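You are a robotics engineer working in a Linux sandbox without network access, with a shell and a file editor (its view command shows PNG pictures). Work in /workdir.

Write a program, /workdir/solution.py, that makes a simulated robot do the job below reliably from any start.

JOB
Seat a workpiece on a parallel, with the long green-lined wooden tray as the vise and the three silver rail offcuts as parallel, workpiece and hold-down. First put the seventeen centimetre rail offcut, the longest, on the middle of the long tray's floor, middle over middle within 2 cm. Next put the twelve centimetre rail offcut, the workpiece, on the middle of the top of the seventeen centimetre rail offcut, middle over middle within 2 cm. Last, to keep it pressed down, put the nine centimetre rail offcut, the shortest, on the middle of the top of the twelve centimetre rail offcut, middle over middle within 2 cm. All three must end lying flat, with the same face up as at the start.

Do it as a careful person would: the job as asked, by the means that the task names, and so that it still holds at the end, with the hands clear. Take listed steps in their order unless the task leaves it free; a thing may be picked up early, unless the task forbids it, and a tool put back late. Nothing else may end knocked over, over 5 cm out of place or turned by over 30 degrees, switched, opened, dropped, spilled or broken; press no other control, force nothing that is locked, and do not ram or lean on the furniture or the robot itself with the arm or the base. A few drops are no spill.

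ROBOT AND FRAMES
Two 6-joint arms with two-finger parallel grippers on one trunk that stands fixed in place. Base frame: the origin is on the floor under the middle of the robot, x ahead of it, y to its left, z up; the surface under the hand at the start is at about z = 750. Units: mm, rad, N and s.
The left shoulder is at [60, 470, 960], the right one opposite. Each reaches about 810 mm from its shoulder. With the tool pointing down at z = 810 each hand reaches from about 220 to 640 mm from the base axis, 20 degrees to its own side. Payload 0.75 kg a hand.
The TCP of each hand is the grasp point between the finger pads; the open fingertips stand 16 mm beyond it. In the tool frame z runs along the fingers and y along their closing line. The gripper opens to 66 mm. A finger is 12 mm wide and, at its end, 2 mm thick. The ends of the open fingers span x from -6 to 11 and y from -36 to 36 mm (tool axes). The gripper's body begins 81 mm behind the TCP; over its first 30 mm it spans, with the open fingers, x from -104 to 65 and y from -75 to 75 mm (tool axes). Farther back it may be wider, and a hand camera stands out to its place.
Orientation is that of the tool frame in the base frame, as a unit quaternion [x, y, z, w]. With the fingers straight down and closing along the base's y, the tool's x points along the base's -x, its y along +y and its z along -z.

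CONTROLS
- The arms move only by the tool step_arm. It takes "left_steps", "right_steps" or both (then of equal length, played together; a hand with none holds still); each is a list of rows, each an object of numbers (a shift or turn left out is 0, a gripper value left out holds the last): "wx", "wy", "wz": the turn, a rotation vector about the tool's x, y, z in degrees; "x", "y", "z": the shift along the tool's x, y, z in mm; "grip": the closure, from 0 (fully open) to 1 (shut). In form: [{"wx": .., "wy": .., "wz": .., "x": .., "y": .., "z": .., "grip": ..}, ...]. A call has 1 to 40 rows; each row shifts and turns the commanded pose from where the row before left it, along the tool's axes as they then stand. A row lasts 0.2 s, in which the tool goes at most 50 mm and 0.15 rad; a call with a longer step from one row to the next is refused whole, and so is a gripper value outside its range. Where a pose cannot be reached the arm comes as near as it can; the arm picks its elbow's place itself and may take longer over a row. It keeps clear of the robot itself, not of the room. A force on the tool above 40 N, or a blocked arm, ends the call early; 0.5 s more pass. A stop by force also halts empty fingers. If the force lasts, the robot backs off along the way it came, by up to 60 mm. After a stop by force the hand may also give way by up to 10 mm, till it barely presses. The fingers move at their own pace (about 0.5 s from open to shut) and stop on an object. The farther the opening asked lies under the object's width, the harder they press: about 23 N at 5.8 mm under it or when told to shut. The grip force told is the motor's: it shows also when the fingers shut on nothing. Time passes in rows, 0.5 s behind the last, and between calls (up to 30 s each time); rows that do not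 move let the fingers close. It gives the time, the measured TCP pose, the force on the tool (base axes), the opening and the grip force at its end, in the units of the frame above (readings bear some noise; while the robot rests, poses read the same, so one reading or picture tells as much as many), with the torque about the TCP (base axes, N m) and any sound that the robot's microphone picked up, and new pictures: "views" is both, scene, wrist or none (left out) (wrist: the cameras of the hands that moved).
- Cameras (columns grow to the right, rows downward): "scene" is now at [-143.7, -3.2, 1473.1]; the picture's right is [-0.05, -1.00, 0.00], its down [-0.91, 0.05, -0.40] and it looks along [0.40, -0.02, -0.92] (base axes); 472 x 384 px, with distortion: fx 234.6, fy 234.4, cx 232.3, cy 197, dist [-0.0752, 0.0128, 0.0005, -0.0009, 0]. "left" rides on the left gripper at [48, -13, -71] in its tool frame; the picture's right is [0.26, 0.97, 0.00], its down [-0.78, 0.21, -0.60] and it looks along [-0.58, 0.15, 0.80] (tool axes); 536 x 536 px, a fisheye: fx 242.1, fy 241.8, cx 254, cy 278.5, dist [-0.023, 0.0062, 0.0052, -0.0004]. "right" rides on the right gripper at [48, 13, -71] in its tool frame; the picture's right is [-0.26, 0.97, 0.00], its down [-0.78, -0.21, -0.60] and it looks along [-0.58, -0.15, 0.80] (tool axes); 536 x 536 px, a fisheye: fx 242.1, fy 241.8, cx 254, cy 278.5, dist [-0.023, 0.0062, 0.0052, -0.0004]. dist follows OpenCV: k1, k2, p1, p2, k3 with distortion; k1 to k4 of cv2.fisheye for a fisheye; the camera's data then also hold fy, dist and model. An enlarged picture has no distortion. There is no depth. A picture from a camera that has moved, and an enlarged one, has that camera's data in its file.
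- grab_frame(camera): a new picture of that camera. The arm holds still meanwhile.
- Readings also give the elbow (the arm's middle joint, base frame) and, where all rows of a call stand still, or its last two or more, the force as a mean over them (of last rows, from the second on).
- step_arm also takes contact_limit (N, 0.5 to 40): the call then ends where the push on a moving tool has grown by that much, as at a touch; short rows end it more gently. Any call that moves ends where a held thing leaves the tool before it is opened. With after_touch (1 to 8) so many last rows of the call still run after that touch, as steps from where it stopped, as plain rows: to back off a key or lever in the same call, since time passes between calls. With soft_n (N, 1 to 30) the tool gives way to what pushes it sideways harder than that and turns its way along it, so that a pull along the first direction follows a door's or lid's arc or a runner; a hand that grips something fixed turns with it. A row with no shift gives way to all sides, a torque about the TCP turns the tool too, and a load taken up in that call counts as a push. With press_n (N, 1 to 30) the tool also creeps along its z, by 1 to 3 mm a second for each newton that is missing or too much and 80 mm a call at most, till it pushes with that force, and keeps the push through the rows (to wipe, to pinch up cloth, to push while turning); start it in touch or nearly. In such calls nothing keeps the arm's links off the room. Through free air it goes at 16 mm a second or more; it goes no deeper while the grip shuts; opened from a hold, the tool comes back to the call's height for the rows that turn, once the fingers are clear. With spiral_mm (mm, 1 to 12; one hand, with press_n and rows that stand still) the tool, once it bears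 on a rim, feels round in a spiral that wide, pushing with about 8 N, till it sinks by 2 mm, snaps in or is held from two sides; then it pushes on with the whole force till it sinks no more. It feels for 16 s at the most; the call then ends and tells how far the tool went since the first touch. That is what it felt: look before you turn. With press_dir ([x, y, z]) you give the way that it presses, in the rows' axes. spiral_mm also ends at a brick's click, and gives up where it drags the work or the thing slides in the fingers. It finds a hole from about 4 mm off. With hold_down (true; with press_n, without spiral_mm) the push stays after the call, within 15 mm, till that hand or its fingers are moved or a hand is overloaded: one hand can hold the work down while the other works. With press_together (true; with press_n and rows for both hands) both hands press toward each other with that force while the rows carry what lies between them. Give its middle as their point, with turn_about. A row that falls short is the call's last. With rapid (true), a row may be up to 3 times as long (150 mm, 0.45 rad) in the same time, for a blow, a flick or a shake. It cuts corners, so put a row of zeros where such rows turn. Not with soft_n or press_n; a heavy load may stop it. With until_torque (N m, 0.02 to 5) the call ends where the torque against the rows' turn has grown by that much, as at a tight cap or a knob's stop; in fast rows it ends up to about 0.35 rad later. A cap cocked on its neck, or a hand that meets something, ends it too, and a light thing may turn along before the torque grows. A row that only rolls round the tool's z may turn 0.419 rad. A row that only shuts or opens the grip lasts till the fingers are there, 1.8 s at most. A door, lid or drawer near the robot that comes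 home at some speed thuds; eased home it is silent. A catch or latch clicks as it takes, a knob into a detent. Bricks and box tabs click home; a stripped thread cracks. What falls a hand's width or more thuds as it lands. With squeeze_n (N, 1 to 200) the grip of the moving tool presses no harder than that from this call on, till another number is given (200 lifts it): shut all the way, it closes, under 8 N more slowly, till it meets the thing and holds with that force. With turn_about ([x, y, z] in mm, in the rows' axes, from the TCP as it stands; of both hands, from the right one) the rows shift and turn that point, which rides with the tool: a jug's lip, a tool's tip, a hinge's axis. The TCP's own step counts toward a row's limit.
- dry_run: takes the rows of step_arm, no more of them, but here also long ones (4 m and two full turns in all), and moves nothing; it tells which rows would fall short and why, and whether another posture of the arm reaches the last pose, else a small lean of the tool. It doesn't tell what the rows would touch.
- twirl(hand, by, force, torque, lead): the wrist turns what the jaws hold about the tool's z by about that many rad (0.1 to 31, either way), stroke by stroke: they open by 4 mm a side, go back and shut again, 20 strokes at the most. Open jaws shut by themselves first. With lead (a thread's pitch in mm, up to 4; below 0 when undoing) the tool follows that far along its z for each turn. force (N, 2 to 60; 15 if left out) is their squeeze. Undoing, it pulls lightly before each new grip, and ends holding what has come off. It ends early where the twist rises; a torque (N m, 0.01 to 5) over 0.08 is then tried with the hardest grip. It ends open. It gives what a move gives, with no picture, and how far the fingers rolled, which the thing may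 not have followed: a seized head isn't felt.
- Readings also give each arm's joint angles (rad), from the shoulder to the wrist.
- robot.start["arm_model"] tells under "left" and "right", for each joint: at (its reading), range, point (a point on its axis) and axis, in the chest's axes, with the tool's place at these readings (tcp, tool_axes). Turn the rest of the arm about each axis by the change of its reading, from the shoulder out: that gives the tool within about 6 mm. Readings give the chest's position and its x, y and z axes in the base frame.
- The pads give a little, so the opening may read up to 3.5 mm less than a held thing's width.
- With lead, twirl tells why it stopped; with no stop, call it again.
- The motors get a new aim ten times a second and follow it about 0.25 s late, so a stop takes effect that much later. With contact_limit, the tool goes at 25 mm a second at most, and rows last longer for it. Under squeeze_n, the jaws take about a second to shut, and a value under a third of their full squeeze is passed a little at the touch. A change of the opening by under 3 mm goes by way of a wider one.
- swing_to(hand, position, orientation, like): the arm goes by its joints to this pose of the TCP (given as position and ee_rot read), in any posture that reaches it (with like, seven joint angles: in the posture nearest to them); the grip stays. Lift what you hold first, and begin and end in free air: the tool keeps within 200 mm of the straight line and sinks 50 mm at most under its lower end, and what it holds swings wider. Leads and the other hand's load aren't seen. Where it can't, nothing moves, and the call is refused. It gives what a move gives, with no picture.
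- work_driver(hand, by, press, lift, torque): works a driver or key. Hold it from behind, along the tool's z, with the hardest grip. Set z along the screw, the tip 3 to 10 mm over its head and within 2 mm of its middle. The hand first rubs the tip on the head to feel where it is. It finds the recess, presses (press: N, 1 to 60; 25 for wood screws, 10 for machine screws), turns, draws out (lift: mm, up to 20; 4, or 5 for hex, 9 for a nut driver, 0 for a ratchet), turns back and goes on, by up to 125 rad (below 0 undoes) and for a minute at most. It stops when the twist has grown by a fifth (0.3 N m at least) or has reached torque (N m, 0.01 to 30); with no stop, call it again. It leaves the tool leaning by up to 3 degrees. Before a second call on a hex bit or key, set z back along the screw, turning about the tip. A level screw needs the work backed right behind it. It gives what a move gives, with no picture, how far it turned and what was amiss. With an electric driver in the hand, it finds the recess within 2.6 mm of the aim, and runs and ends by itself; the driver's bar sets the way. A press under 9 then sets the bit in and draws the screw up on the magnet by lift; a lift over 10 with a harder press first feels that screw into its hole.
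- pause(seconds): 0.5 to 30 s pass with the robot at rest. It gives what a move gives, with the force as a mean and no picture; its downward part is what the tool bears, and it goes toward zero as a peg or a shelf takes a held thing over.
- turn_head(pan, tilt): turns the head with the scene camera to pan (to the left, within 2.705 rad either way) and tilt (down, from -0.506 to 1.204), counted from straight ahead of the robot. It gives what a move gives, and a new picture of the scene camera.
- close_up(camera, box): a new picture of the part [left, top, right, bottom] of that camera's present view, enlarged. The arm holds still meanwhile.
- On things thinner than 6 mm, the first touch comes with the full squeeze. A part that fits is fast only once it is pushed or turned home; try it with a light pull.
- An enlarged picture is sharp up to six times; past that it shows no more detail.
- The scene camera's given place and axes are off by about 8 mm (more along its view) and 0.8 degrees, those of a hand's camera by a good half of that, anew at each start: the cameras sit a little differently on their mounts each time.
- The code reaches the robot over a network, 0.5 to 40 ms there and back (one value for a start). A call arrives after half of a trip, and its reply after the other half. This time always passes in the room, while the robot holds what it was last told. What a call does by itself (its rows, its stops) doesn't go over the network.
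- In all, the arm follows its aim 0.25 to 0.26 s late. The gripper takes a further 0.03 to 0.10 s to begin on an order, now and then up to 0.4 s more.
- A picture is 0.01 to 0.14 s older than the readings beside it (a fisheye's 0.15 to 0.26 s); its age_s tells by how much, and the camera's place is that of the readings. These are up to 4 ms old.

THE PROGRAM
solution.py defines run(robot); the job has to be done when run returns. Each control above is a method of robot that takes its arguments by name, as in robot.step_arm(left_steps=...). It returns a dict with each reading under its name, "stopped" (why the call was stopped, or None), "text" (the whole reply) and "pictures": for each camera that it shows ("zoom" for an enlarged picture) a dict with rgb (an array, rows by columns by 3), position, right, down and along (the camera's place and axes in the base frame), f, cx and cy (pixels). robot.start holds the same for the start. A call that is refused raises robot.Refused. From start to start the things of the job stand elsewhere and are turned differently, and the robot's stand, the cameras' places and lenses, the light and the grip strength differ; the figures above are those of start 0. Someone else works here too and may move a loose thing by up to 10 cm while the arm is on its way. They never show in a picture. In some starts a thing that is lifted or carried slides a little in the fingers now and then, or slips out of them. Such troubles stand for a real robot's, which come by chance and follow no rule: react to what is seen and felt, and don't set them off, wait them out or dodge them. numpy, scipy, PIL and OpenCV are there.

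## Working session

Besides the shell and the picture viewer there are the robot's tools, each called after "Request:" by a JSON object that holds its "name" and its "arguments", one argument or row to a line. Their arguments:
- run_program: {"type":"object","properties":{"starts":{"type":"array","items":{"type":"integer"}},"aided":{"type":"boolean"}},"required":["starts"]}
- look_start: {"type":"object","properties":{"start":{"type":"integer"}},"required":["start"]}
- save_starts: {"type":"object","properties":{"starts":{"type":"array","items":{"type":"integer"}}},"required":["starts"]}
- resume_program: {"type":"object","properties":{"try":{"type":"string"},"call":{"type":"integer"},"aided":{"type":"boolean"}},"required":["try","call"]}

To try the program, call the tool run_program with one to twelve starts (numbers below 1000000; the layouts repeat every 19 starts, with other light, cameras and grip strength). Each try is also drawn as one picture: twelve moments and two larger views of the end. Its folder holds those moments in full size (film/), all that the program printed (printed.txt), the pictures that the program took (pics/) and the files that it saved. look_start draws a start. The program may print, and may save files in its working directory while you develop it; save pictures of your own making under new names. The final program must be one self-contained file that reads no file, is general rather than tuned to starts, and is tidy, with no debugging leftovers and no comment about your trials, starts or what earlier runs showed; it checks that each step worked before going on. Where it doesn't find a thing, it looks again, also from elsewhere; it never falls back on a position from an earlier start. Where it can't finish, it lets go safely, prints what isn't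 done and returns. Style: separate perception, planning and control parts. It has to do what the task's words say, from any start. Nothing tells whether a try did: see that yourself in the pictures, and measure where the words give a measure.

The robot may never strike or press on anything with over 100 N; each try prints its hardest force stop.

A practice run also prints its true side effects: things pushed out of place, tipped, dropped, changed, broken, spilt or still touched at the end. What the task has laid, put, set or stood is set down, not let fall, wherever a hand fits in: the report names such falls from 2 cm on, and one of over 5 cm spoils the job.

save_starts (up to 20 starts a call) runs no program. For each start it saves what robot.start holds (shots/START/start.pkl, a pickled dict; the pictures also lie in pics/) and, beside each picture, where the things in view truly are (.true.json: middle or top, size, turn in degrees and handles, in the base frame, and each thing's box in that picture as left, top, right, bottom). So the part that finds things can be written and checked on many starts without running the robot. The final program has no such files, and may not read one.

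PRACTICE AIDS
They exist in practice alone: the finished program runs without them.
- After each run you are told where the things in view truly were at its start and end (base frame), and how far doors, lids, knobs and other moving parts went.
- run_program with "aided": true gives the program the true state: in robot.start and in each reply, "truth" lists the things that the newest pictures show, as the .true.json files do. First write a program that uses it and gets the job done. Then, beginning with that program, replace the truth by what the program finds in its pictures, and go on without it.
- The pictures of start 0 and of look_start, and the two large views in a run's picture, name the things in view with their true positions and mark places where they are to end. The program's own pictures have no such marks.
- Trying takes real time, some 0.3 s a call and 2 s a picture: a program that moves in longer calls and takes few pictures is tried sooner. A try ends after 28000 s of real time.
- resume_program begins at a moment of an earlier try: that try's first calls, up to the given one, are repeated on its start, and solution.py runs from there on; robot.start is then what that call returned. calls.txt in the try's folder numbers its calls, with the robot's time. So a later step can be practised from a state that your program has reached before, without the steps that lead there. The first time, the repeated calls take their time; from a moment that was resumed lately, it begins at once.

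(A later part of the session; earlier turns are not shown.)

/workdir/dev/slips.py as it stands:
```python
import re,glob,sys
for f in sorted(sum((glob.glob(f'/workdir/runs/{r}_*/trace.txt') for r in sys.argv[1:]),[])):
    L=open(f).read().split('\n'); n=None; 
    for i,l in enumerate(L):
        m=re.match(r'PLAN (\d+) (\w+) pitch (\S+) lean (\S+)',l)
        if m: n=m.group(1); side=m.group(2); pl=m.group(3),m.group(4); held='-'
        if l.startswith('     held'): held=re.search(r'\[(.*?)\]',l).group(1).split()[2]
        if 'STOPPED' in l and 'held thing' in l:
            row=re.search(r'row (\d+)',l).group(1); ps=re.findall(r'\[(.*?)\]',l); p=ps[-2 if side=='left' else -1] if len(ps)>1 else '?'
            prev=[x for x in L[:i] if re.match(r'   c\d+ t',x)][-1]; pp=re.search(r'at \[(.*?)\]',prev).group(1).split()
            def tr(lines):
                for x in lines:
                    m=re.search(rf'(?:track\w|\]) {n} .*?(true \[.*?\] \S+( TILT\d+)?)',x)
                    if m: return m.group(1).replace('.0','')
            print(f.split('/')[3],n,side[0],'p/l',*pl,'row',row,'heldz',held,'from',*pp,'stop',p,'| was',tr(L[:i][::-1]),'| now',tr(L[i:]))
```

```bash
cd /workdir; ls runs | sed 's/_.*//' | sort | uniq -c | tr '\n' ' '; echo; python dev/slips.py 016 017 018 019 020 021 022 023 024 033 | cut -c1-210
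```

```text
      1 002       1 003       1 004      10 005       1 006       1 007       1 008       2 009       1 010       3 011       5 012       6 013       7 014       1 015       1 016       6 017       8 018       6 019       6 020       1 021       6 022       2 023      12 024      12 025       1 026       1 027       1 028       1 029       1 030       1 031       1 032      12 033 
017_start13 90 l p/l 15 0 row 28 heldz 7.3 from 414.5 356.2 806.7 stop 417.4, 135.4, 833.9 | was true [412, 351, 800] -91 TILT1 | now true [411, 173, 772] 30 TILT13
017_start15 90 l p/l 5 0 row 15 heldz 7.9 from 293. 249.2 812.5 stop 353.0, 208.2, 804.9 | was true [284, 244, 803] -90 | now true [321, 215, 763] -128
018_start21 120 r p/l 20 0 row 30 heldz 6.6 from 395.3 -244.7 810.2 stop 482.3, -84.5, 823.7 | was true [403, -243, 803] -90 | now true [480, -131, 784] -175 TILT15
018_start21 120 r p/l 25 0 row 8 heldz 9.3 from 485.2 -85.8 823.1 stop 482.2, -8.1, 822.0 | was true [490, -93, 816] 178 TILT1 | now true [487, -23, 793] 178
018_start22 120 r p/l 0 0 row 1 heldz - from 330.2 -313.1 812.7 stop 331.9, -311.1, 814.3 | was true [331, -309, 763] -89 | now true [327, -356, 763] -94 TILT90
018_start22 90 r p/l 0 0 row 10 heldz 6.5 from 280.9 -12.1 809.5 stop 320.1, -109.0, 844.2 | was true [278, -11, 803] 174 | now true [283, -63, 763] -171 TILT90
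018_start24 120 r p/l 5 0 row 13 heldz 10.2 from 315.3 -299.2 811.6 stop 357.4, -227.8, 813.3 | was true [319, -301, 805] -90 | now true [346, -265, 763] 128 TILT90
018_start25 120 r p/l 0 0 row 20 heldz 8.4 from 374.3 -306.8 812. stop 387.4, -269.7, 822.7 | was true [371, -307, 805] -90 | now true [388, -301, 763] 123 TILT90
018_start25 120 r p/l 0 0 row 1 heldz - from 388.8 -300.6 812.3 stop 389.2, -299.8, 811.7 | was true [388, -301, 763] 123 TILT90 | now true [390, -309, 763] -159 TILT90
019_start21 90 l p/l 0 0 row 4 heldz - from 395.7 264.2 793.5 stop 400.4, 264.3, 807.1 | was true [394, 264, 763] -90 | now true [396, 255, 763] -92
019_start24 170 r p/l 0 0 row 5 heldz - from 256.6 -128.9 791.7 stop 260.9, -122.9, 816.4 | was true [257, -127, 763] 0 | now true [265, -124, 763] -4
019_start24 170 r p/l 0 0 row 5 heldz - from 270.6 -123.3 788.7 stop 265.4, -126.1, 814.0 | was true [265, -124, 763] -4 | now true [266, -125, 763] -5
019_start24 170 r p/l 5 0 row 12 heldz 9.2 from 263.5 -129. 811.7 stop 352.2, -63.9, 804.8 | was true [266, -125, 803] -4 | now true [306, -83, 775] -18 TILT17
020_start21 90 r p/l 25 0 row 10 heldz 7.6 from 486.9 -193.2 811.2 stop 496.7, -113.5, 846.1 | was true [492, -200, 806] 179 TILT1 | now true [503, -176, 773] 138 TILT14
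020_start21 90 r p/l 20 0 row 7 heldz 10.1 from 376.9 -71.6 813.1 stop 412.0, -104.2, 836.9 | was true [381, -83, 806] 178 | now true [386, -85, 763] -170
020_start23 170 r p/l -5 0 row 5 heldz - from 267.2 -106.2 785.1 stop 270.0, -105.1, 811.0 | was true [274, -114, 763] -8 | now true [274, -114, 763] -8
020_start25 170 r p/l 0 0 row 5 heldz - from 361.7 -137.5 793.2 stop 362.4, -135.3, 812.0 | was true [364, -140, 768] -1 | now true [347, -142, 768] -168 TILT90
020_start25 170 r p/l -10 0 row 5 heldz - from 369.1 -97.7 797.7 stop 373.6, -101.4, 817.8 | was true [373, -112, 768] -173 TILT90 | now true [388, -109, 768] -126 TILT90
020_start35 170 r p/l -2 -20 row 4 heldz - from 209.4 -65.3 772.2 stop 218.1, -68.1, 785.8 | was true [206, -70, 763] 0 | now true [205, -70, 763] -2
020_start35 170 r p/l -2 -30 row 4 heldz - from 209.3 -64.8 773.8 stop 218.1, -70.0, 788.2 | was true [205, -70, 763] -2 | now true [206, -71, 763] -4
020_start35 170 r p/l -1 -25 row 4 heldz - from 212.2 -67.5 771.8 stop 222.1, -72.1, 785.5 | was true [206, -71, 763] -4 | now true [205, -72, 763] -5
020_start35 170 r p/l -0 -30 row 4 heldz - from 210. -65.5 773.7 stop 215.5, -70.0, 783.3 | was true [205, -72, 763] -5 | now true [198, -70, 763] -6
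022_start13 90 l p/l 10 0 row 13 heldz 7.7 from 418.5 349.8 813.8 stop 419.4, 248.1, 810.6 | was true [414, 353, 807] -90 | now true [419, 285, 763] -136
022_start13 90 l p/l 10 0 row 5 heldz - from 417.9 283.5 785.6 stop 422.9, 282.5, 813.0 | was true [419, 285, 763] -136 | now true [422, 292, 763] -126
022_start13 90 l p/l 10 0 row 5 heldz - from 421.7 292.1 784.3 stop 428.0, 291.1, 812.8 | was true [422, 292, 763] -126 | now true [436, 304, 763] -127
022_start13 90 l p/l 10 0 row 5 heldz - from 437.7 299.7 786.1 stop 442.5, 302.0, 813.0 | was true [436, 304, 763] -127 | now true [446, 311, 763] -128
022_start15 120 l p/l 0 0 row 5 heldz - from 286.3 -15.9 786.8 stop 287.6, -14.6, 811.2 | was true [283, -14, 763] -5 | now true [282, -15, 763] -6
022_start15 90 l p/l 0 0 row 7 heldz - from 402.2 177.2 800.1 stop 405.5, 203.6, 809.3 | was true [403, 177, 774] 180 TILT15 | now true [403, 209, 763] -180
022_start22 90 r p/l 0 0 row 9 heldz 7.3 from 280.9 -13.2 810.1 stop 313.5, -99.7, 843.1 | was true [278, -12, 803] 175 | now true [275, -48, 763] -19 TILT90
022_start23 170 r p/l -0 5 row 5 heldz - from 232.8 -55.3 782.4 stop 242.7, -53.6, 808.4 | was true [235, -58, 763] 0 | now true [245, -61, 763] -1
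022_start23 90 l p/l 15 0 row 29 heldz 9.4 from 266.7 181.9 813.8 stop 377.9, 42.2, 850.6 | was true [268, 186, 807] -90 | now true [397, 105, 772] -90 TILT93
022_start25 120 r p/l 0 0 row 20 heldz 6.7 from 281. -185. 811.3 stop 389.6, -234.4, 812.9 | was true [282, -189, 805] 5 | now true [377, -259, 776] 14 TILT13
022_start25 90 r p/l 0 0 row 5 heldz - from 265.6 -33.1 783.9 stop 268.5, -31.1, 814.4 | was true [269, -40, 763] -174 | now true [288, -39, 763] -173 TILT90
024_start13 90 l p/l 15 0 row 18 heldz 8.6 from 412.2 356.2 811.8 stop 416.8, 205.6, 809.3 | was true [412, 351, 803] -90 | now true [398, 251, 763] -38
024_start15 90 l p/l 5 0 row 29 heldz 8.7 from 293.7 249.5 813.1 stop 395.7, 122.0, 833.6 | was true [284, 244, 802] -90 TILT1 | now true [390, 199, 763] 49 TILT90
024_start22 120 r p/l 0 0 row 5 heldz - from 266.8 -295.9 783.9 stop 270.1, -292.3, 816.3 | was true [263, -292, 763] -90 | now true [267, -283, 763] -90
024_start23 90 l p/l 15 0 row 5 heldz - from 275.1 180.5 786.2 stop 267.7, 182.2, 814.5 | was true [267, 185, 763] -90 | now true [274, 187, 763] -76
024_start24 170 r p/l 0 0 row 13 heldz 8.5 from 279.6 -46.6 809.2 stop 355.4, -29.1, 805.5 | was true [283, -44, 801] -1 | now true [321, -38, 779] -34
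024_start24 90 l p/l 5 0 row 28 heldz 7.1 from 305.9 246.4 810.1 stop 374.0, 83.6, 833.7 | was true [307, 245, 803] -90 | now true [377, 133, 775] -137 TILT17
024_start25 90 r p/l 0 0 row 5 heldz - from 267.4 -33.5 784.8 stop 267.4, -33.0, 813.8 | was true [269, -40, 763] -174 | now true [230, -45, 763] -23 TILT90
033_start13 90 l p/l 10 0 row 11 heldz 8.5 from 411.8 349.1 814.3 stop 412.1, 268.1, 809.1 | was true [411, 353, 807] -90 | now true [397, 306, 763] -91
033_start15 170 l p/l 0 0 row 5 heldz - from 281.3 -32.9 781.6 stop 282.0, -32.8, 808.2 | was true [277, -35, 763] 0 | now true [286, -36, 763] -1
033_start15 170 l p/l -10 0 row 16 heldz 9.6 from 286.5 -21.5 810.7 stop 364.2, 19.3, 809.8 | was true [283, -35, 804] -1 | now true [327, -19, 777] -46 TILT9
033_start15 120 r p/l 10 0 row 18 heldz 8.6 from 279. -190.3 812.5 stop 356.7, -129.0, 816.2 | was true [273, -198, 805] -89 TILT1 | now true [303, -154, 763] -65 TILT90
033_start15 90 l p/l 5 0 row 25 heldz 7.3 from 289.8 250.3 810.5 stop 401.4, 159.3, 824.2 | was true [282, 245, 801] -90 | now true [379, 184, 772] -162 TILT12
033_start21 90 r p/l 25 0 row 1 heldz - from 383.6 77.9 818.8 stop 385.4, 74.0, 819.8 | was true [387, 70, 763] 179 | now true [403, 76, 763] 10 TILT90
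033_start21 90 r p/l 30 0 row 5 heldz - from 396.3 70.5 780.8 stop 399.5, 79.1, 817.8 | was true [404, 74, 763] 2 TILT90 | now true [391, 74, 763] -144 TILT90
033_start21 90 l p/l 15 0 row 11 heldz 9.1 from 388.3 81.3 815.9 stop 377.9, -48.5, 811.4 | was true [390, 77, 805] -68 TILT90 | now true [384, -17, 763] -173 TILT90
033_start23 170 r p/l 0 0 row 5 heldz 18.3 from 280.8 -14.1 807.8 stop 284.8, -9.4, 823.2 | was true [289, -18, 787] 1 | now true [273, -21, 763] -4
033_start25 170 r p/l 0 0 row 18 heldz 8.2 from 281.8 -128.9 810.5 stop 383.4, -132.9, 810.9 | was true [283, -133, 803] 0 | now true [361, -140, 768] -168 TILT90
033_start39 90 l p/l 5 0 row 21 heldz 9.4 from 405.4 225.2 813.1 stop 341.9, 123.1, 812.3 | was true [406, 223, 802] -90 | now true [371, 163, 763] -136
033_start39 90 l p/l 5 0 row 5 heldz - from 370.1 168.3 787. stop 372.5, 162.4, 810.6 | was true [371, 163, 763] -136 | now true [347, 148, 763] -130 TILT90
033_start41 170 r p/l 0 0 row 13 heldz 8.6 from 251.3 30. 815.5 stop 335.2, -74.8, 814.3 | was true [253, 31, 805] 0 | now true [281, -29, 763] -33 TILT90
033_start41 170 r p/l 0 0 row 17 heldz 10. from 278.6 -30.1 810.1 stop 371.2, -131.0, 812.9 | was true [279, -31, 799] 47 TILT90 | now true [351, -108, 768] 173 TILT90
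033_start45 90 l p/l 10 0 row 18 heldz 6.4 from 341.9 227.6 814.9 stop 408.2, 169.6, 803.8 | was true [335, 232, 805] -91 TILT1 | now true [392, 188, 763] -157
033_start47 120 r p/l 5 0 row 3 heldz - from 427.8 -295.9 788.6 stop 432.7, -291.6, 807.2 | was true [426, -291, 763] -90 | now true [425, -289, 763] -90
```

Request:
{"name": "run_program", "arguments": {
  "starts": [50,51,52,53,54,55,56,57,58,59,60,61]
}}

```text
start 50: the program ran to its end; ended at 220 s after 140 calls; force stops 0; side effects: none; picture: runs/034_start50/film.png
truly, at the start (base frame, mm): seventeen centimetre rail offcut middle [290.0, -101.0, 763.0], turned 0.0 degrees; capture tray top [434.0, -44.0, 755.0], turned -175.0 degrees; twelve centimetre rail offcut middle [314.0, -300.0, 763.0], turned -90.0 degrees; nine centimetre rail offcut middle [427.0, 140.0, 763.0], turned -90.0 degrees; capture tray middle [434.0, -44.0, 758.0], turned -175.0 degrees; clock rocker middle [619.0, -270.0, 813.0], turned to -6.0 degrees (shut -6.0, open 6.0); clock reset button middle [571.0, -287.0, 771.0], slid to -0.0 (shut 0.0, open 3.0); chess clock middle [613.0, -270.0, 779.0], turned -90.0 degrees; battery lid catch middle [666.0, -308.0, 781.0], slid to 0.0 (shut 0.0, open 9.0); battery lid middle [660.0, -270.0, 778.0], turned to -0.0 degrees (shut 0.0, open 88.0); black king middle [658.0, -563.0, 834.0], turned -96.0 degrees; eraser middle [565.0, -135.0, 756.0], turned -15.0 degrees; black pawn middle [713.0, -512.0, 813.0], turned -90.0 degrees; score card middle [610.0, -40.0, 750.0], turned -86.0 degrees; sponge middle [600.0, 265.0, 766.0]; black pawn middle [714.0, -618.0, 813.0], turned -90.0 degrees
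truly, at the end (base frame, mm): seventeen centimetre rail offcut middle [435.0, -46.0, 768.0], turned 5.0 degrees; capture tray top [434.0, -44.0, 755.0], turned -175.0 degrees; twelve centimetre rail offcut middle [435.0, -46.0, 793.0], turned 4.0 degrees; nine centimetre rail offcut middle [436.0, -47.0, 818.0], turned -176.0 degrees; weighing tray middle [480.0, 420.0, 758.0], turned -90.0 degrees; clock start button middle [571.0, -248.0, 771.0], slid to -0.0 (shut 0.0, open 3.0); kitchen scale tare button middle [614.0, 365.0, 769.0], slid to -0.0 (shut 0.0, open 2.0); clock rocker middle [619.0, -270.0, 813.0], turned to -6.0 degrees (shut -6.0, open 6.0); sponge middle [600.0, 265.0, 766.0]; clock minutes button middle [571.0, -209.0, 771.0], slid to -0.0 (shut 0.0, open 3.0); chess clock middle [613.0, -270.0, 779.0], turned -90.0 degrees; black king middle [658.0, -563.0, 834.0], turned -96.0 degrees
truly, parts that move: clock rocker turns from -6 (shut) to 6 (open) degrees: -6 at the start, -6 to -6 on the way, -6 at the end; clock reset button slides from 0 (shut) to 3 (open) mm: -0 at the start, -0 to -0 on the way, -0 at the end; battery lid catch slides from 0 (shut) to 9 (open) mm: 0 at the start, 0 to 0 on the way, 0 at the end; battery lid turns from 0 (shut) to 88 (open) degrees: -0 at the start, -0 to -0 on the way, -0 at the end; clock start button slides from 0 (shut) to 3 (open) mm: -0 at the start, -0 to -0 on the way, -0 at the end; clock minutes button slides from 0 (shut) to 3 (open) mm: -0 at the start, -0 to -0 on the way, -0 at the end; clock power switch slides from 0 (shut) to 14 (open) mm: 14 at the start, 14 to 14 on the way, 14 at the end; kitchen scale tare button slides from 0 (shut) to 2 (open) mm: -0 at the start, -0 to -0 on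 the way, -0 at the end
Setback: the rail is not seen under the hand.
The three rails are stacked in the middle of the tray.

start 51: the program ran to its end; ended at 215 s after 137 calls; force stops 0; side effects: none; picture: runs/034_start51/film.png
truly, at the start (base frame, mm): seventeen centimetre rail offcut middle [336.0, -73.0, 763.0], turned 0.0 degrees; capture tray top [435.0, 20.0, 755.0], turned -176.0 degrees; twelve centimetre rail offcut middle [307.0, -211.0, 763.0], turned -90.0 degrees; nine centimetre rail offcut middle [412.0, 352.0, 763.0], turned -90.0 degrees; capture tray middle [435.0, 20.0, 758.0], turned -176.0 degrees; sponge middle [600.0, 315.0, 766.0]; score card middle [610.0, 10.0, 750.0], turned -86.0 degrees; eraser middle [565.0, -85.0, 756.0], turned -15.0 degrees; clock rocker middle [619.0, -220.0, 813.0], turned to -6.0 degrees (shut -6.0, open 6.0); weighing tray middle [480.0, 470.0, 758.0], turned -90.0 degrees; rubber stamp middle [720.0, 140.0, 789.0], turned -80.0 degrees; chess clock middle [613.0, -220.0, 779.0], turned -90.0 degrees; pencil middle [685.0, 10.0, 754.0], turned -96.0 degrees; battery lid middle [660.0, -220.0, 778.0], turned to -0.0 degrees (shut 0.0, open 88.0); ink pad lid middle [789.0, 145.0, 769.0], turned to -0.0 degrees (shut 0.0, open 130.0)
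truly, at the end (base frame, mm): seventeen centimetre rail offcut middle [438.0, 20.0, 768.0], turned 4.0 degrees; capture tray top [435.0, 20.0, 755.0], turned -176.0 degrees; twelve centimetre rail offcut middle [438.0, 14.0, 793.0], turned -176.0 degrees; nine centimetre rail offcut middle [437.0, 14.0, 818.0], turned -176.0 degrees; weighing tray middle [480.0, 470.0, 758.0], turned -90.0 degrees; sponge middle [600.0, 315.0, 766.0]; kitchen scale tare button middle [614.0, 415.0, 769.0], slid to -0.0 (shut 0.0, open 2.0); clock reset button middle [571.0, -237.0, 771.0], slid to -0.0 (shut 0.0, open 3.0); clock start button middle [571.0, -198.0, 771.0], slid to -0.0 (shut 0.0, open 3.0); clock rocker middle [619.0, -220.0, 813.0], turned to -6.0 degrees (shut -6.0, open 6.0); black king middle [658.0, -513.0, 834.0], turned -96.0 degrees; chess clock middle [613.0, -220.0, 779.0], turned -90.0 degrees; clock minutes button middle [571.0, -159.0, 771.0], slid to -0.0 (shut 0.0, open 3.0)
truly, parts that move: clock rocker turns from -6 (shut) to 6 (open) degrees: -6 at the start, -6 to -6 on the way, -6 at the end; battery lid turns from 0 (shut) to 88 (open) degrees: -0 at the start, -0 to -0 on the way, -0 at the end; ink pad lid turns from 0 (shut) to 130 (open) degrees: -0 at the start, -0 to -0 on the way, -0 at the end; clock power switch slides from 0 (shut) to 14 (open) mm: 14 at the start, 14 to 14 on the way, 14 at the end; clock reset button slides from 0 (shut) to 3 (open) mm: -0 at the start, -0 to -0 on the way, -0 at the end; clock start button slides from 0 (shut) to 3 (open) mm: -0 at the start, -0 to -0 on the way, -0 at the end; clock minutes button slides from 0 (shut) to 3 (open) mm: -0 at the start, -0 to -0 on the way, -0 at the end; kitchen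 scale tare button slides from 0 (shut) to 2 (open) mm: -0 at the start, -0 to -0 on the way, -0 at the end
The three rails are stacked in the middle of the tray.

start 52: the program ran to its end; ended at 204 s after 125 calls; force stops 0; side effects: none; picture: runs/034_start52/film.png
truly, at the start (base frame, mm): seventeen centimetre rail offcut middle [254.0, -118.0, 763.0], turned 0.0 degrees; capture tray top [400.0, 37.0, 755.0], turned 176.0 degrees; twelve centimetre rail offcut middle [412.0, -351.0, 763.0], turned -90.0 degrees; nine centimetre rail offcut middle [308.0, 205.0, 763.0], turned -90.0 degrees; clock rocker middle [569.0, -320.0, 813.0], turned to -6.0 degrees (shut -6.0, open 6.0); clock minutes button middle [521.0, -259.0, 771.0], slid to -0.0 (shut 0.0, open 3.0); clock start button middle [521.0, -298.0, 771.0], slid to -0.0 (shut 0.0, open 3.0); clock reset button middle [521.0, -337.0, 771.0], slid to -0.0 (shut 0.0, open 3.0); capture tray middle [400.0, 37.0, 758.0], turned 176.0 degrees; eraser middle [515.0, -185.0, 756.0], turned -15.0 degrees; chess clock middle [563.0, -320.0, 779.0], turned -90.0 degrees; battery lid middle [610.0, -320.0, 778.0], turned to -0.0 degrees (shut 0.0, open 88.0); battery lid catch middle [616.0, -358.0, 781.0], slid to 0.0 (shut 0.0, open 9.0); score card middle [560.0, -90.0, 750.0], turned -86.0 degrees; sponge middle [550.0, 215.0, 766.0]; pencil middle [635.0, -90.0, 754.0], turned -96.0 degrees
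truly, at the end (base frame, mm): seventeen centimetre rail offcut middle [401.0, 37.0, 768.0], turned 175.0 degrees; capture tray top [400.0, 37.0, 755.0], turned 176.0 degrees; twelve centimetre rail offcut middle [403.0, 33.0, 793.0], turned 174.0 degrees; nine centimetre rail offcut middle [404.0, 33.0, 818.0], turned 173.0 degrees; weighing tray middle [430.0, 370.0, 758.0], turned -90.0 degrees; clock reset button middle [521.0, -337.0, 771.0], slid to -0.0 (shut 0.0, open 3.0); clock rocker middle [569.0, -320.0, 813.0], turned to -6.0 degrees (shut -6.0, open 6.0); clock minutes button middle [521.0, -259.0, 771.0], slid to -0.0 (shut 0.0, open 3.0); chess clock middle [563.0, -320.0, 779.0], turned -90.0 degrees; kitchen scale tare button middle [564.0, 315.0, 769.0], slid to -0.0 (shut 0.0, open 2.0); sponge middle [550.0, 215.0, 766.0]; battery lid middle [610.0, -320.0, 778.0], turned to -0.0 degrees (shut 0.0, open 88.0); eraser middle [515.0, -185.0, 756.0], turned -15.0 degrees; black king middle [608.0, -613.0, 834.0], turned -96.0 degrees; kitchen scale middle [650.0, 370.0, 759.0], turned -90.0 degrees
truly, parts that move: clock rocker turns from -6 (shut) to 6 (open) degrees: -6 at the start, -6 to -6 on the way, -6 at the end; clock minutes button slides from 0 (shut) to 3 (open) mm: -0 at the start, -0 to -0 on the way, -0 at the end; clock start button slides from 0 (shut) to 3 (open) mm: -0 at the start, -0 to -0 on the way, -0 at the end; clock reset button slides from 0 (shut) to 3 (open) mm: -0 at the start, -0 to -0 on the way, -0 at the end; battery lid turns from 0 (shut) to 88 (open) degrees: -0 at the start, -0 to -0 on the way, -0 at the end; battery lid catch slides from 0 (shut) to 9 (open) mm: 0 at the start, 0 to 0 on the way, 0 at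 the end; kitchen scale tare button slides from 0 (shut) to 2 (open) mm: -0 at the start, -0 to -0 on the way, -0 at the end; clock power switch slides from 0 (shut) to 14 (open) mm: 14 at the start, 14 to 14 on the way, 14 at the end
The three rails are stacked in the middle of the tray.

start 53: the program ran to its end; ended at 218 s after 143 calls; force stops 0; side effects: none; picture: runs/034_start53/film.png
truly, at the start (base frame, mm): seventeen centimetre rail offcut middle [274.0, 26.0, 763.0], turned 0.0 degrees; capture tray top [379.0, 26.0, 755.0], turned -7.0 degrees; twelve centimetre rail offcut middle [274.0, -198.0, 763.0], turned -90.0 degrees; nine centimetre rail offcut middle [284.0, 243.0, 763.0], turned -90.0 degrees; capture tray middle [379.0, 26.0, 758.0], turned -7.0 degrees; sponge middle [550.0, 315.0, 766.0]; clock minutes button middle [521.0, -159.0, 771.0], slid to -0.0 (shut 0.0, open 3.0); clock start button middle [521.0, -198.0, 771.0], slid to -0.0 (shut 0.0, open 3.0); eraser middle [515.0, -85.0, 756.0], turned -15.0 degrees; clock reset button middle [521.0, -237.0, 771.0], slid to -0.0 (shut 0.0, open 3.0); clock rocker middle [569.0, -220.0, 813.0], turned to -6.0 degrees (shut -6.0, open 6.0); clock power switch middle [521.0, -285.0, 772.0], slid to 14.0 (shut 0.0, open 14.0); weighing tray middle [430.0, 470.0, 758.0], turned -90.0 degrees; chess clock middle [563.0, -220.0, 779.0], turned -90.0 degrees; kitchen scale tare button middle [564.0, 415.0, 769.0], slid to -0.0 (shut 0.0, open 2.0); score card middle [560.0, 10.0, 750.0], turned -86.0 degrees
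truly, at the end (base frame, mm): seventeen centimetre rail offcut middle [380.0, 23.0, 768.0], turned -6.0 degrees; capture tray top [379.0, 26.0, 755.0], turned -7.0 degrees; twelve centimetre rail offcut middle [381.0, 21.0, 793.0], turned -6.0 degrees; nine centimetre rail offcut middle [383.0, 21.0, 818.0], turned 173.0 degrees; weighing tray middle [430.0, 470.0, 758.0], turned -90.0 degrees; kitchen scale tare button middle [564.0, 415.0, 769.0], slid to -0.0 (shut 0.0, open 2.0); sponge middle [550.0, 315.0, 766.0]; clock reset button middle [521.0, -237.0, 771.0], slid to -0.0 (shut 0.0, open 3.0); clock rocker middle [569.0, -220.0, 813.0], turned to -6.0 degrees (shut -6.0, open 6.0); black king middle [608.0, -513.0, 834.0], turned -96.0 degrees; clock start button middle [521.0, -198.0, 771.0], slid to -0.0 (shut 0.0, open 3.0); chess clock middle [563.0, -220.0, 779.0], turned -90.0 degrees; black pawn middle [663.0, -462.0, 813.0], turned -90.0 degrees; battery lid middle [610.0, -220.0, 778.0], turned to -0.0 degrees (shut 0.0, open 88.0); kitchen scale middle [650.0, 470.0, 759.0], turned -90.0 degrees
truly, parts that move: clock minutes button slides from 0 (shut) to 3 (open) mm: -0 at the start, -0 to -0 on the way, -0 at the end; clock start button slides from 0 (shut) to 3 (open) mm: -0 at the start, -0 to -0 on the way, -0 at the end; clock reset button slides from 0 (shut) to 3 (open) mm: -0 at the start, -0 to -0 on the way, -0 at the end; clock rocker turns from -6 (shut) to 6 (open) degrees: -6 at the start, -6 to -6 on the way, -6 at the end; clock power switch slides from 0 (shut) to 14 (open) mm: 14 at the start, 14 to 14 on the way, 14 at the end; kitchen scale tare button slides from 0 (shut) to 2 (open) mm: -0 at the start, -0 to -0 on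 the way, -0 at the end; battery lid turns from 0 (shut) to 88 (open) degrees: -0 at the start, -0 to -0 on the way, -0 at the end; battery lid catch slides from 0 (shut) to 9 (open) mm: 0 at the start, 0 to 0 on the way, 0 at the end
Setback: the rail lies elsewhere now.
The three rails are stacked in the middle of the tray.

start 54: the program ran to its end; ended at 221 s after 170 calls; force stops 0; side effects: none; picture: runs/034_start54/film.png
truly, at the start (base frame, mm): seventeen centimetre rail offcut middle [206.0, -70.0, 763.0], turned 0.0 degrees; capture tray top [330.0, -50.0, 755.0], turned 0.0 degrees; twelve centimetre rail offcut middle [283.0, -377.0, 763.0], turned -90.0 degrees; nine centimetre rail offcut middle [382.0, 171.0, 763.0], turned -90.0 degrees; clock rocker middle [519.0, -320.0, 813.0], turned to -6.0 degrees (shut -6.0, open 6.0); clock reset button middle [471.0, -337.0, 771.0], slid to -0.0 (shut 0.0, open 3.0); clock start button middle [471.0, -298.0, 771.0], slid to -0.0 (shut 0.0, open 3.0); clock power switch middle [471.0, -385.0, 772.0], slid to 14.0 (shut 0.0, open 14.0); capture tray middle [330.0, -50.0, 758.0], turned 0.0 degrees; clock minutes button middle [471.0, -259.0, 771.0], slid to -0.0 (shut 0.0, open 3.0); chess clock middle [513.0, -320.0, 779.0], turned -90.0 degrees; battery lid middle [560.0, -320.0, 778.0], turned to -0.0 degrees (shut 0.0, open 88.0); battery lid catch middle [566.0, -358.0, 781.0], slid to 0.0 (shut 0.0, open 9.0); eraser middle [465.0, -185.0, 756.0], turned -15.0 degrees; score card middle [510.0, -90.0, 750.0], turned -86.0 degrees; sponge middle [500.0, 215.0, 766.0]
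truly, at the end (base frame, mm): seventeen centimetre rail offcut middle [332.0, -50.0, 768.0], turned 0.0 degrees; capture tray top [330.0, -50.0, 755.0], turned 0.0 degrees; twelve centimetre rail offcut middle [335.0, -50.0, 793.0], turned 180.0 degrees; nine centimetre rail offcut middle [334.0, -50.0, 818.0], turned 179.0 degrees; weighing tray middle [380.0, 370.0, 758.0], turned -90.0 degrees; clock reset button middle [471.0, -337.0, 771.0], slid to -0.0 (shut 0.0, open 3.0); clock rocker middle [519.0, -320.0, 813.0], turned to -6.0 degrees (shut -6.0, open 6.0); clock minutes button middle [471.0, -259.0, 771.0], slid to -0.0 (shut 0.0, open 3.0); kitchen scale tare button middle [514.0, 315.0, 769.0], slid to -0.0 (shut 0.0, open 2.0); chess clock middle [513.0, -320.0, 779.0], turned -90.0 degrees; battery lid middle [560.0, -320.0, 778.0], turned to -0.0 degrees (shut 0.0, open 88.0); sponge middle [500.0, 215.0, 766.0]; eraser middle [465.0, -185.0, 756.0], turned -15.0 degrees; black king middle [558.0, -613.0, 834.0], turned -96.0 degrees; kitchen scale middle [600.0, 370.0, 759.0], turned -90.0 degrees; black pawn middle [613.0, -562.0, 813.0], turned -90.0 degrees
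truly, parts that move: clock rocker turns from -6 (shut) to 6 (open) degrees: -6 at the start, -6 to -6 on the way, -6 at the end; clock reset button slides from 0 (shut) to 3 (open) mm: -0 at the start, -0 to -0 on the way, -0 at the end; clock start button slides from 0 (shut) to 3 (open) mm: -0 at the start, -0 to -0 on the way, -0 at the end; clock power switch slides from 0 (shut) to 14 (open) mm: 14 at the start, 14 to 14 on the way, 14 at the end; clock minutes button slides from 0 (shut) to 3 (open) mm: -0 at the start, -0 to -0 on the way, -0 at the end; battery lid turns from 0 (shut) to 88 (open) degrees: -0 at the start, -0 to -0 on the way, -0 at the end; battery lid catch slides from 0 (shut) to 9 (open) mm: 0 at the start, 0 to 0 on the way, 0 at the end; kitchen scale tare button slides from 0 (shut) to 2 (open) mm: -0 at the start, -0 to -0 on the way, -0 at the end
Setback: the rail lies elsewhere now.
The three rails are stacked in the middle of the tray.

start 55: the program ran to its end; ended at 212 s after 143 calls; force stops 0; side effects: none; picture: runs/034_start55/film.png
truly, at the start (base frame, mm): seventeen centimetre rail offcut middle [288.0, -83.0, 763.0], turned 0.0 degrees; capture tray top [380.0, 0.0, 755.0], turned 0.0 degrees; twelve centimetre rail offcut middle [403.0, -174.0, 763.0], turned -90.0 degrees; nine centimetre rail offcut middle [423.0, 239.0, 763.0], turned -90.0 degrees; capture tray middle [380.0, 0.0, 758.0], turned 0.0 degrees; sponge middle [550.0, 265.0, 766.0]; clock minutes button middle [521.0, -209.0, 771.0], slid to -0.0 (shut 0.0, open 3.0); clock rocker middle [569.0, -270.0, 813.0], turned to -6.0 degrees (shut -6.0, open 6.0); clock start button middle [521.0, -248.0, 771.0], slid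 to -0.0 (shut 0.0, open 3.0); clock reset button middle [521.0, -287.0, 771.0], slid to -0.0 (shut 0.0, open 3.0); eraser middle [515.0, -135.0, 756.0], turned -15.0 degrees; weighing tray middle [430.0, 420.0, 758.0], turned -90.0 degrees; kitchen scale tare button middle [564.0, 365.0, 769.0], slid to -0.0 (shut 0.0, open 2.0); chess clock middle [563.0, -270.0, 779.0], turned -90.0 degrees; score card middle [560.0, -40.0, 750.0], turned -86.0 degrees; rubber stamp middle [670.0, 90.0, 789.0], turned -80.0 degrees
truly, at the end (base frame, mm): seventeen centimetre rail offcut middle [380.0, 1.0, 768.0], turned 0.0 degrees; capture tray top [380.0, 0.0, 755.0], turned 0.0 degrees; twelve centimetre rail offcut middle [380.0, 3.0, 793.0], turned 0.0 degrees; nine centimetre rail offcut middle [379.0, 2.0, 818.0], turned -179.0 degrees; weighing tray middle [430.0, 420.0, 758.0], turned -90.0 degrees; clock reset button middle [521.0, -287.0, 771.0], slid to -0.0 (shut 0.0, open 3.0); clock rocker middle [569.0, -270.0, 813.0], turned to -6.0 degrees (shut -6.0, open 6.0); kitchen scale tare button middle [564.0, 365.0, 769.0], slid to -0.0 (shut 0.0, open 2.0); clock start button middle [521.0, -248.0, 771.0], slid to -0.0 (shut 0.0, open 3.0); sponge middle [550.0, 265.0, 766.0]; clock minutes button middle [521.0, -209.0, 771.0], slid to -0.0 (shut 0.0, open 3.0); chess clock middle [563.0, -270.0, 779.0], turned -90.0 degrees; black king middle [608.0, -563.0, 834.0], turned -96.0 degrees; black pawn middle [663.0, -512.0, 813.0], turned -90.0 degrees; eraser middle [515.0, -135.0, 756.0], turned -15.0 degrees; kitchen scale middle [650.0, 420.0, 759.0], turned -90.0 degrees
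truly, parts that move: clock minutes button slides from 0 (shut) to 3 (open) mm: -0 at the start, -0 to -0 on the way, -0 at the end; clock rocker turns from -6 (shut) to 6 (open) degrees: -6 at the start, -6 to -6 on the way, -6 at the end; clock start button slides from 0 (shut) to 3 (open) mm: -0 at the start, -0 to -0 on the way, -0 at the end; clock reset button slides from 0 (shut) to 3 (open) mm: -0 at the start, -0 to -0 on the way, -0 at the end; kitchen scale tare button slides from 0 (shut) to 2 (open) mm: -0 at the start, -0 to -0 on the way, -0 at the end; battery lid turns from 0 (shut) to 88 (open) degrees: -0 at the start, -0 to -0 on the way, -0 at the end; battery lid catch slides from 0 (shut) to 9 (open) mm: 0 at the start, 0 to 0 on the way, 0 at the end; clock power switch slides from 0 (shut) to 14 (open) mm: 14 at the start, 14 to 14 on the way, 14 at the end
Setback: the rail is not seen under the hand.
The three rails are stacked in the middle of the tray.

start 56: the program ran to its end; ended at 302 s after 197 calls; force stops 0; side effects: none; picture: runs/034_start56/film.png
truly, at the start (base frame, mm): seventeen centimetre rail offcut middle [405.0, -33.0, 763.0], turned 0.0 degrees; capture tray top [530.0, 50.0, 755.0], turned 0.0 degrees; twelve centimetre rail offcut middle [531.0, -223.0, 763.0], turned -90.0 degrees; nine centimetre rail offcut middle [405.0, 319.0, 763.0], turned -90.0 degrees; capture tray middle [530.0, 50.0, 758.0], turned 0.0 degrees; weighing tray middle [580.0, 470.0, 758.0], turned -90.0 degrees; sponge middle [700.0, 315.0, 766.0]; kitchen scale tare button middle [714.0, 415.0, 769.0], slid to -0.0 (shut 0.0, open 2.0); eraser middle [665.0, -85.0, 756.0], turned -15.0 degrees
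truly, at the end (base frame, mm): seventeen centimetre rail offcut middle [534.0, 54.0, 768.0], turned -2.0 degrees; capture tray top [530.0, 50.0, 755.0], turned 0.0 degrees; twelve centimetre rail offcut middle [533.0, 55.0, 793.0], turned -2.0 degrees; nine centimetre rail offcut middle [533.0, 59.0, 818.0], turned -1.0 degrees; weighing tray middle [580.0, 470.0, 758.0], turned -90.0 degrees
truly, parts that move: kitchen scale tare button slides from 0 (shut) to 2 (open) mm: -0 at the start, -0 to -0 on the way, -0 at the end; clock rocker turns from -6 (shut) to 6 (open) degrees: -6 at the start, -6 to -6 on the way, -6 at the end; ink pad lid turns from 0 (shut) to 130 (open) degrees: -0 at the start, -0 to -0 on the way, -0 at the end; clock minutes button slides from 0 (shut) to 3 (open) mm: -0 at the start, -0 to -0 on the way, -0 at the end; clock power switch slides from 0 (shut) to 14 (open) mm: 14 at the start, 14 to 14 on the way, 14 at the end; clock start button slides from 0 (shut) to 3 (open) mm: -0 at the start, -0 to -0 on the way, -0 at the end; battery lid turns from 0 (shut) to 88 (open) degrees: -0 at the start, -0 to -0 on the way, -0 at the end; clock reset button slides from 0 (shut) to 3 (open) mm: -0 at the start, -0 to -0 on the way, -0 at the end
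Setback: the rail is not seen under the hand.
The three rails are stacked in the middle of the tray.

start 57: the program ran to its end; ended at 223 s after 161 calls; force stops 1, the hardest at 40 N; side effects: rail offcut is still touched; picture: runs/034_start57/film.png
truly, at the start (base frame, mm): seventeen centimetre rail offcut middle [246.0, 83.0, 763.0], turned 0.0 degrees; capture tray top [373.0, -53.0, 755.0], turned 3.0 degrees; twelve centimetre rail offcut middle [285.0, -267.0, 763.0], turned -90.0 degrees; nine centimetre rail offcut middle [333.0, 343.0, 763.0], turned -90.0 degrees; sponge middle [550.0, 265.0, 766.0]; kitchen scale tare button middle [564.0, 365.0, 769.0], slid to -0.0 (shut 0.0, open 2.0); weighing tray middle [430.0, 420.0, 758.0], turned -90.0 degrees; capture tray middle [373.0, -53.0, 758.0], turned 3.0 degrees; clock minutes button middle [521.0, -209.0, 771.0], slid to -0.0 (shut 0.0, open 3.0); eraser middle [515.0, -135.0, 756.0], turned -15.0 degrees; clock start button middle [521.0, -248.0, 771.0], slid to -0.0 (shut 0.0, open 3.0); clock rocker middle [569.0, -270.0, 813.0], turned to -6.0 degrees (shut -6.0, open 6.0); rubber stamp middle [670.0, 90.0, 789.0], turned -80.0 degrees; kitchen scale middle [650.0, 420.0, 759.0], turned -90.0 degrees; score card middle [560.0, -40.0, 750.0], turned -86.0 degrees; chess clock middle [563.0, -270.0, 779.0], turned -90.0 degrees
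truly, at the end (base frame, mm): seventeen centimetre rail offcut middle [251.0, 76.0, 822.0], turned 0.0 degrees; capture tray top [373.0, -53.0, 755.0], turned 3.0 degrees; twelve centimetre rail offcut middle [285.0, -267.0, 763.0], turned -90.0 degrees; nine centimetre rail offcut middle [333.0, 343.0, 763.0], turned -90.0 degrees; capture tray middle [373.0, -53.0, 758.0], turned 3.0 degrees; score card middle [560.0, -40.0, 750.0], turned -86.0 degrees; clock power switch middle [521.0, -335.0, 772.0], slid to 14.0 (shut 0.0, open 14.0); eraser middle [515.0, -135.0, 756.0], turned -15.0 degrees; sponge middle [550.0, 265.0, 766.0]; clock rocker middle [569.0, -270.0, 813.0], turned to -6.0 degrees (shut -6.0, open 6.0); chess clock middle [563.0, -270.0, 779.0], turned -90.0 degrees; weighing tray middle [430.0, 420.0, 758.0], turned -90.0 degrees; black king middle [608.0, -563.0, 834.0], turned -96.0 degrees; pencil middle [635.0, -40.0, 754.0], turned -96.0 degrees; battery lid middle [610.0, -270.0, 778.0], turned to -0.0 degrees (shut 0.0, open 88.0); rubber stamp middle [670.0, 90.0, 789.0], turned -80.0 degrees
truly, parts that move: kitchen scale tare button slides from 0 (shut) to 2 (open) mm: -0 at the start, -0 to -0 on the way, -0 at the end; clock minutes button slides from 0 (shut) to 3 (open) mm: -0 at the start, -0 to -0 on the way, -0 at the end; clock start button slides from 0 (shut) to 3 (open) mm: -0 at the start, -0 to -0 on the way, -0 at the end; clock rocker turns from -6 (shut) to 6 (open) degrees: -6 at the start, -6 to -6 on the way, -6 at the end; battery lid turns from 0 (shut) to 88 (open) degrees: -0 at the start, -0 to -0 on the way, -0 at the end; clock reset button slides from 0 (shut) to 3 (open) mm: -0 at the start, -0 to -0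 on the way, -0 at the end; battery lid catch slides from 0 (shut) to 9 (open) mm: 0 at the start, 0 to 0 on the way, 0 at the end; clock power switch slides from 0 (shut) to 14 (open) mm: 14 at the start, 14 to 14 on the way, 14 at the end
Setback: the left arm was stopped (stopped in row 4 (left hand): the force on the tool passed its limit at 40 N (the readings are from after the stop); the commanded pose is now the measured one).
Setback: something holds the left hand up.
Setback: something holds the left hand up.
Setback: something holds the left hand up.
Setback: something holds the left hand up.
Setback: something holds the left hand up.
Setback: something holds the left hand up.
Setback: something holds the left hand up.
Setback: something holds the left hand up.
Setback: something holds the left hand up.
Setback: something holds the left hand up.
Setback: something holds the left hand up.
Setback: something holds the left hand up.
Setback: something holds the left hand up.
Setback: something holds the left hand up.
Setback: something holds the left hand up.
Setback: something holds the left hand up.
Setback: something holds the left hand up.
Setback: something holds the left hand up.
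Setback: something holds the left hand up.
Setback: something holds the left hand up.
Setback: something holds the left hand up.
Setback: something holds the left hand up.
Setback: something holds the left hand up.
Setback: something holds the left hand up.
Setback: something holds the left hand up.
Setback: something holds the left hand up.
Setback: something holds the left hand up.
Setback: something holds the left hand up.
Setback: something holds the left hand up.
Setback: something holds the left hand up.
Setback: something holds the left hand up.
Setback: something holds the left hand up.
Setback: something holds the left hand up.
Setback: something holds the left hand up.
Setback: something holds the left hand up.
Setback: something holds the left hand up.
Setback: something holds the left hand up.
Setback: something holds the left hand up.
Setback: something holds the left hand up.
Setback: something holds the left hand up.
Setback: something holds the left hand up.
Setback: something holds the left hand up.
Not done: the hands could not be taken clear.
Not done: the 170 mm rail is not seated.
Not done: the 120 mm rail is not seated.
Not done: the 90 mm rail is not seated.

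start 58: the program ran to its end; ended at 213 s after 142 calls; force stops 0; side effects: none; picture: runs/034_start58/film.png
truly, at the start (base frame, mm): seventeen centimetre rail offcut middle [243.0, -123.0, 763.0], turned 0.0 degrees; capture tray top [333.0, -27.0, 755.0], turned -180.0 degrees; twelve centimetre rail offcut middle [384.0, -399.0, 763.0], turned -90.0 degrees; nine centimetre rail offcut middle [405.0, 224.0, 763.0], turned -90.0 degrees; capture tray middle [333.0, -27.0, 758.0], turned -180.0 degrees; clock rocker middle [569.0, -320.0, 813.0], turned to -6.0 degrees (shut -6.0, open 6.0); clock start button middle [521.0, -298.0, 771.0], slid to -0.0 (shut 0.0, open 3.0); clock minutes button middle [521.0, -259.0, 771.0], slid to -0.0 (shut 0.0, open 3.0); clock reset button middle [521.0, -337.0, 771.0], slid to -0.0 (shut 0.0, open 3.0); clock power switch middle [521.0, -385.0, 772.0], slid to 14.0 (shut 0.0, open 14.0); chess clock middle [563.0, -320.0, 779.0], turned -90.0 degrees; eraser middle [515.0, -185.0, 756.0], turned -15.0 degrees; battery lid middle [610.0, -320.0, 778.0], turned to -0.0 degrees (shut 0.0, open 88.0); battery lid catch middle [616.0, -358.0, 781.0], slid to 0.0 (shut 0.0, open 9.0); sponge middle [550.0, 215.0, 766.0]; score card middle [560.0, -90.0, 750.0], turned -86.0 degrees
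truly, at the end (base frame, mm): seventeen centimetre rail offcut middle [334.0, -26.0, 768.0], turned 0.0 degrees; capture tray top [333.0, -27.0, 755.0], turned -180.0 degrees; twelve centimetre rail offcut middle [334.0, -25.0, 793.0], turned 0.0 degrees; nine centimetre rail offcut middle [334.0, -25.0, 818.0], turned -180.0 degrees; weighing tray middle [430.0, 370.0, 758.0], turned -90.0 degrees; clock rocker middle [569.0, -320.0, 813.0], turned to -6.0 degrees (shut -6.0, open 6.0); chess clock middle [563.0, -320.0, 779.0], turned -90.0 degrees; kitchen scale tare button middle [564.0, 315.0, 769.0], slid to -0.0 (shut 0.0, open 2.0); sponge middle [550.0, 215.0, 766.0]; eraser middle [515.0, -185.0, 756.0], turned -15.0 degrees; black king middle [608.0, -613.0, 834.0], turned -96.0 degrees; kitchen scale middle [650.0, 370.0, 759.0], turned -90.0 degrees; black pawn middle [663.0, -562.0, 813.0], turned -90.0 degrees
truly, parts that move: clock rocker turns from -6 (shut) to 6 (open) degrees: -6 at the start, -6 to -6 on the way, -6 at the end; clock start button slides from 0 (shut) to 3 (open) mm: -0 at the start, -0 to -0 on the way, -0 at the end; clock minutes button slides from 0 (shut) to 3 (open) mm: -0 at the start, -0 to -0 on the way, -0 at the end; clock reset button slides from 0 (shut) to 3 (open) mm: -0 at the start, -0 to -0 on the way, -0 at the end; clock power switch slides from 0 (shut) to 14 (open) mm: 14 at the start, 14 to 14 on the way, 14 at the end; battery lid turns from 0 (shut) to 88 (open) degrees: -0 at the start, -0 to -0 on the way, -0 at the end; battery lid catch slides from 0 (shut) to 9 (open) mm: 0 at the start, 0 to 0 on the way, 0 at the end; kitchen scale tare button slides from 0 (shut) to 2 (open) mm: -0 at the start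, -0 to -0 on the way, -0 at the end
Setback: the rail is not seen under the hand.
The three rails are stacked in the middle of the tray.

start 59: the program ran to its end; ended at 263 s after 173 calls; force stops 0; side effects: none; picture: runs/034_start59/film.png
truly, at the start (base frame, mm): seventeen centimetre rail offcut middle [323.0, -74.0, 763.0], turned 0.0 degrees; capture tray top [491.0, -25.0, 755.0], turned -2.0 degrees; twelve centimetre rail offcut middle [404.0, -244.0, 763.0], turned -90.0 degrees; nine centimetre rail offcut middle [432.0, 181.0, 763.0], turned -90.0 degrees; clock rocker middle [619.0, -320.0, 813.0], turned to -6.0 degrees (shut -6.0, open 6.0); clock start button middle [571.0, -298.0, 771.0], slid to -0.0 (shut 0.0, open 3.0); clock reset button middle [571.0, -337.0, 771.0], slid to -0.0 (shut 0.0, open 3.0); clock minutes button middle [571.0, -259.0, 771.0], slid to -0.0 (shut 0.0, open 3.0); clock power switch middle [571.0, -385.0, 772.0], slid to 14.0 (shut 0.0, open 14.0); chess clock middle [613.0, -320.0, 779.0], turned -90.0 degrees; eraser middle [565.0, -185.0, 756.0], turned -15.0 degrees; battery lid middle [660.0, -320.0, 778.0], turned to -0.0 degrees (shut 0.0, open 88.0); battery lid catch middle [666.0, -358.0, 781.0], slid to 0.0 (shut 0.0, open 9.0); capture tray middle [491.0, -25.0, 758.0], turned -2.0 degrees; sponge middle [600.0, 215.0, 766.0]; score card middle [610.0, -90.0, 750.0], turned -86.0 degrees
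truly, at the end (base frame, mm): seventeen centimetre rail offcut middle [493.0, -24.0, 768.0], turned -1.0 degrees; capture tray top [491.0, -25.0, 755.0], turned -2.0 degrees; twelve centimetre rail offcut middle [494.0, -25.0, 793.0], turned 179.0 degrees; nine centimetre rail offcut middle [495.0, -28.0, 818.0], turned 179.0 degrees; weighing tray middle [480.0, 370.0, 758.0], turned -90.0 degrees; clock reset button middle [571.0, -337.0, 771.0], slid to -0.0 (shut 0.0, open 3.0); clock rocker middle [619.0, -320.0, 813.0], turned to -6.0 degrees (shut -6.0, open 6.0); chess clock middle [613.0, -320.0, 779.0], turned -90.0 degrees; kitchen scale tare button middle [614.0, 315.0, 769.0], slid to -0.0 (shut 0.0, open 2.0); eraser middle [565.0, -185.0, 756.0], turned -15.0 degrees; sponge middle [600.0, 215.0, 766.0]
truly, parts that move: clock rocker turns from -6 (shut) to 6 (open) degrees: -6 at the start, -6 to -6 on the way, -6 at the end; clock start button slides from 0 (shut) to 3 (open) mm: -0 at the start, -0 to -0 on the way, -0 at the end; clock reset button slides from 0 (shut) to 3 (open) mm: -0 at the start, -0 to -0 on the way, -0 at the end; clock minutes button slides from 0 (shut) to 3 (open) mm: -0 at the start, -0 to -0 on the way, -0 at the end; clock power switch slides from 0 (shut) to 14 (open) mm: 14 at the start, 14 to 14 on the way, 14 at the end; battery lid turns from 0 (shut) to 88 (open) degrees: -0 at the start, -0 to -0 on the way, -0 at the end; battery lid catch slides from 0 (shut) to 9 (open) mm: 0 at the start, 0 to 0 on the way, 0 at the end; kitchen scale tare button slides from 0 (shut) to 2 (open) mm: -0 at the start, -0 to -0 on the way, -0 at the end
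The three rails are stacked in the middle of the tray.

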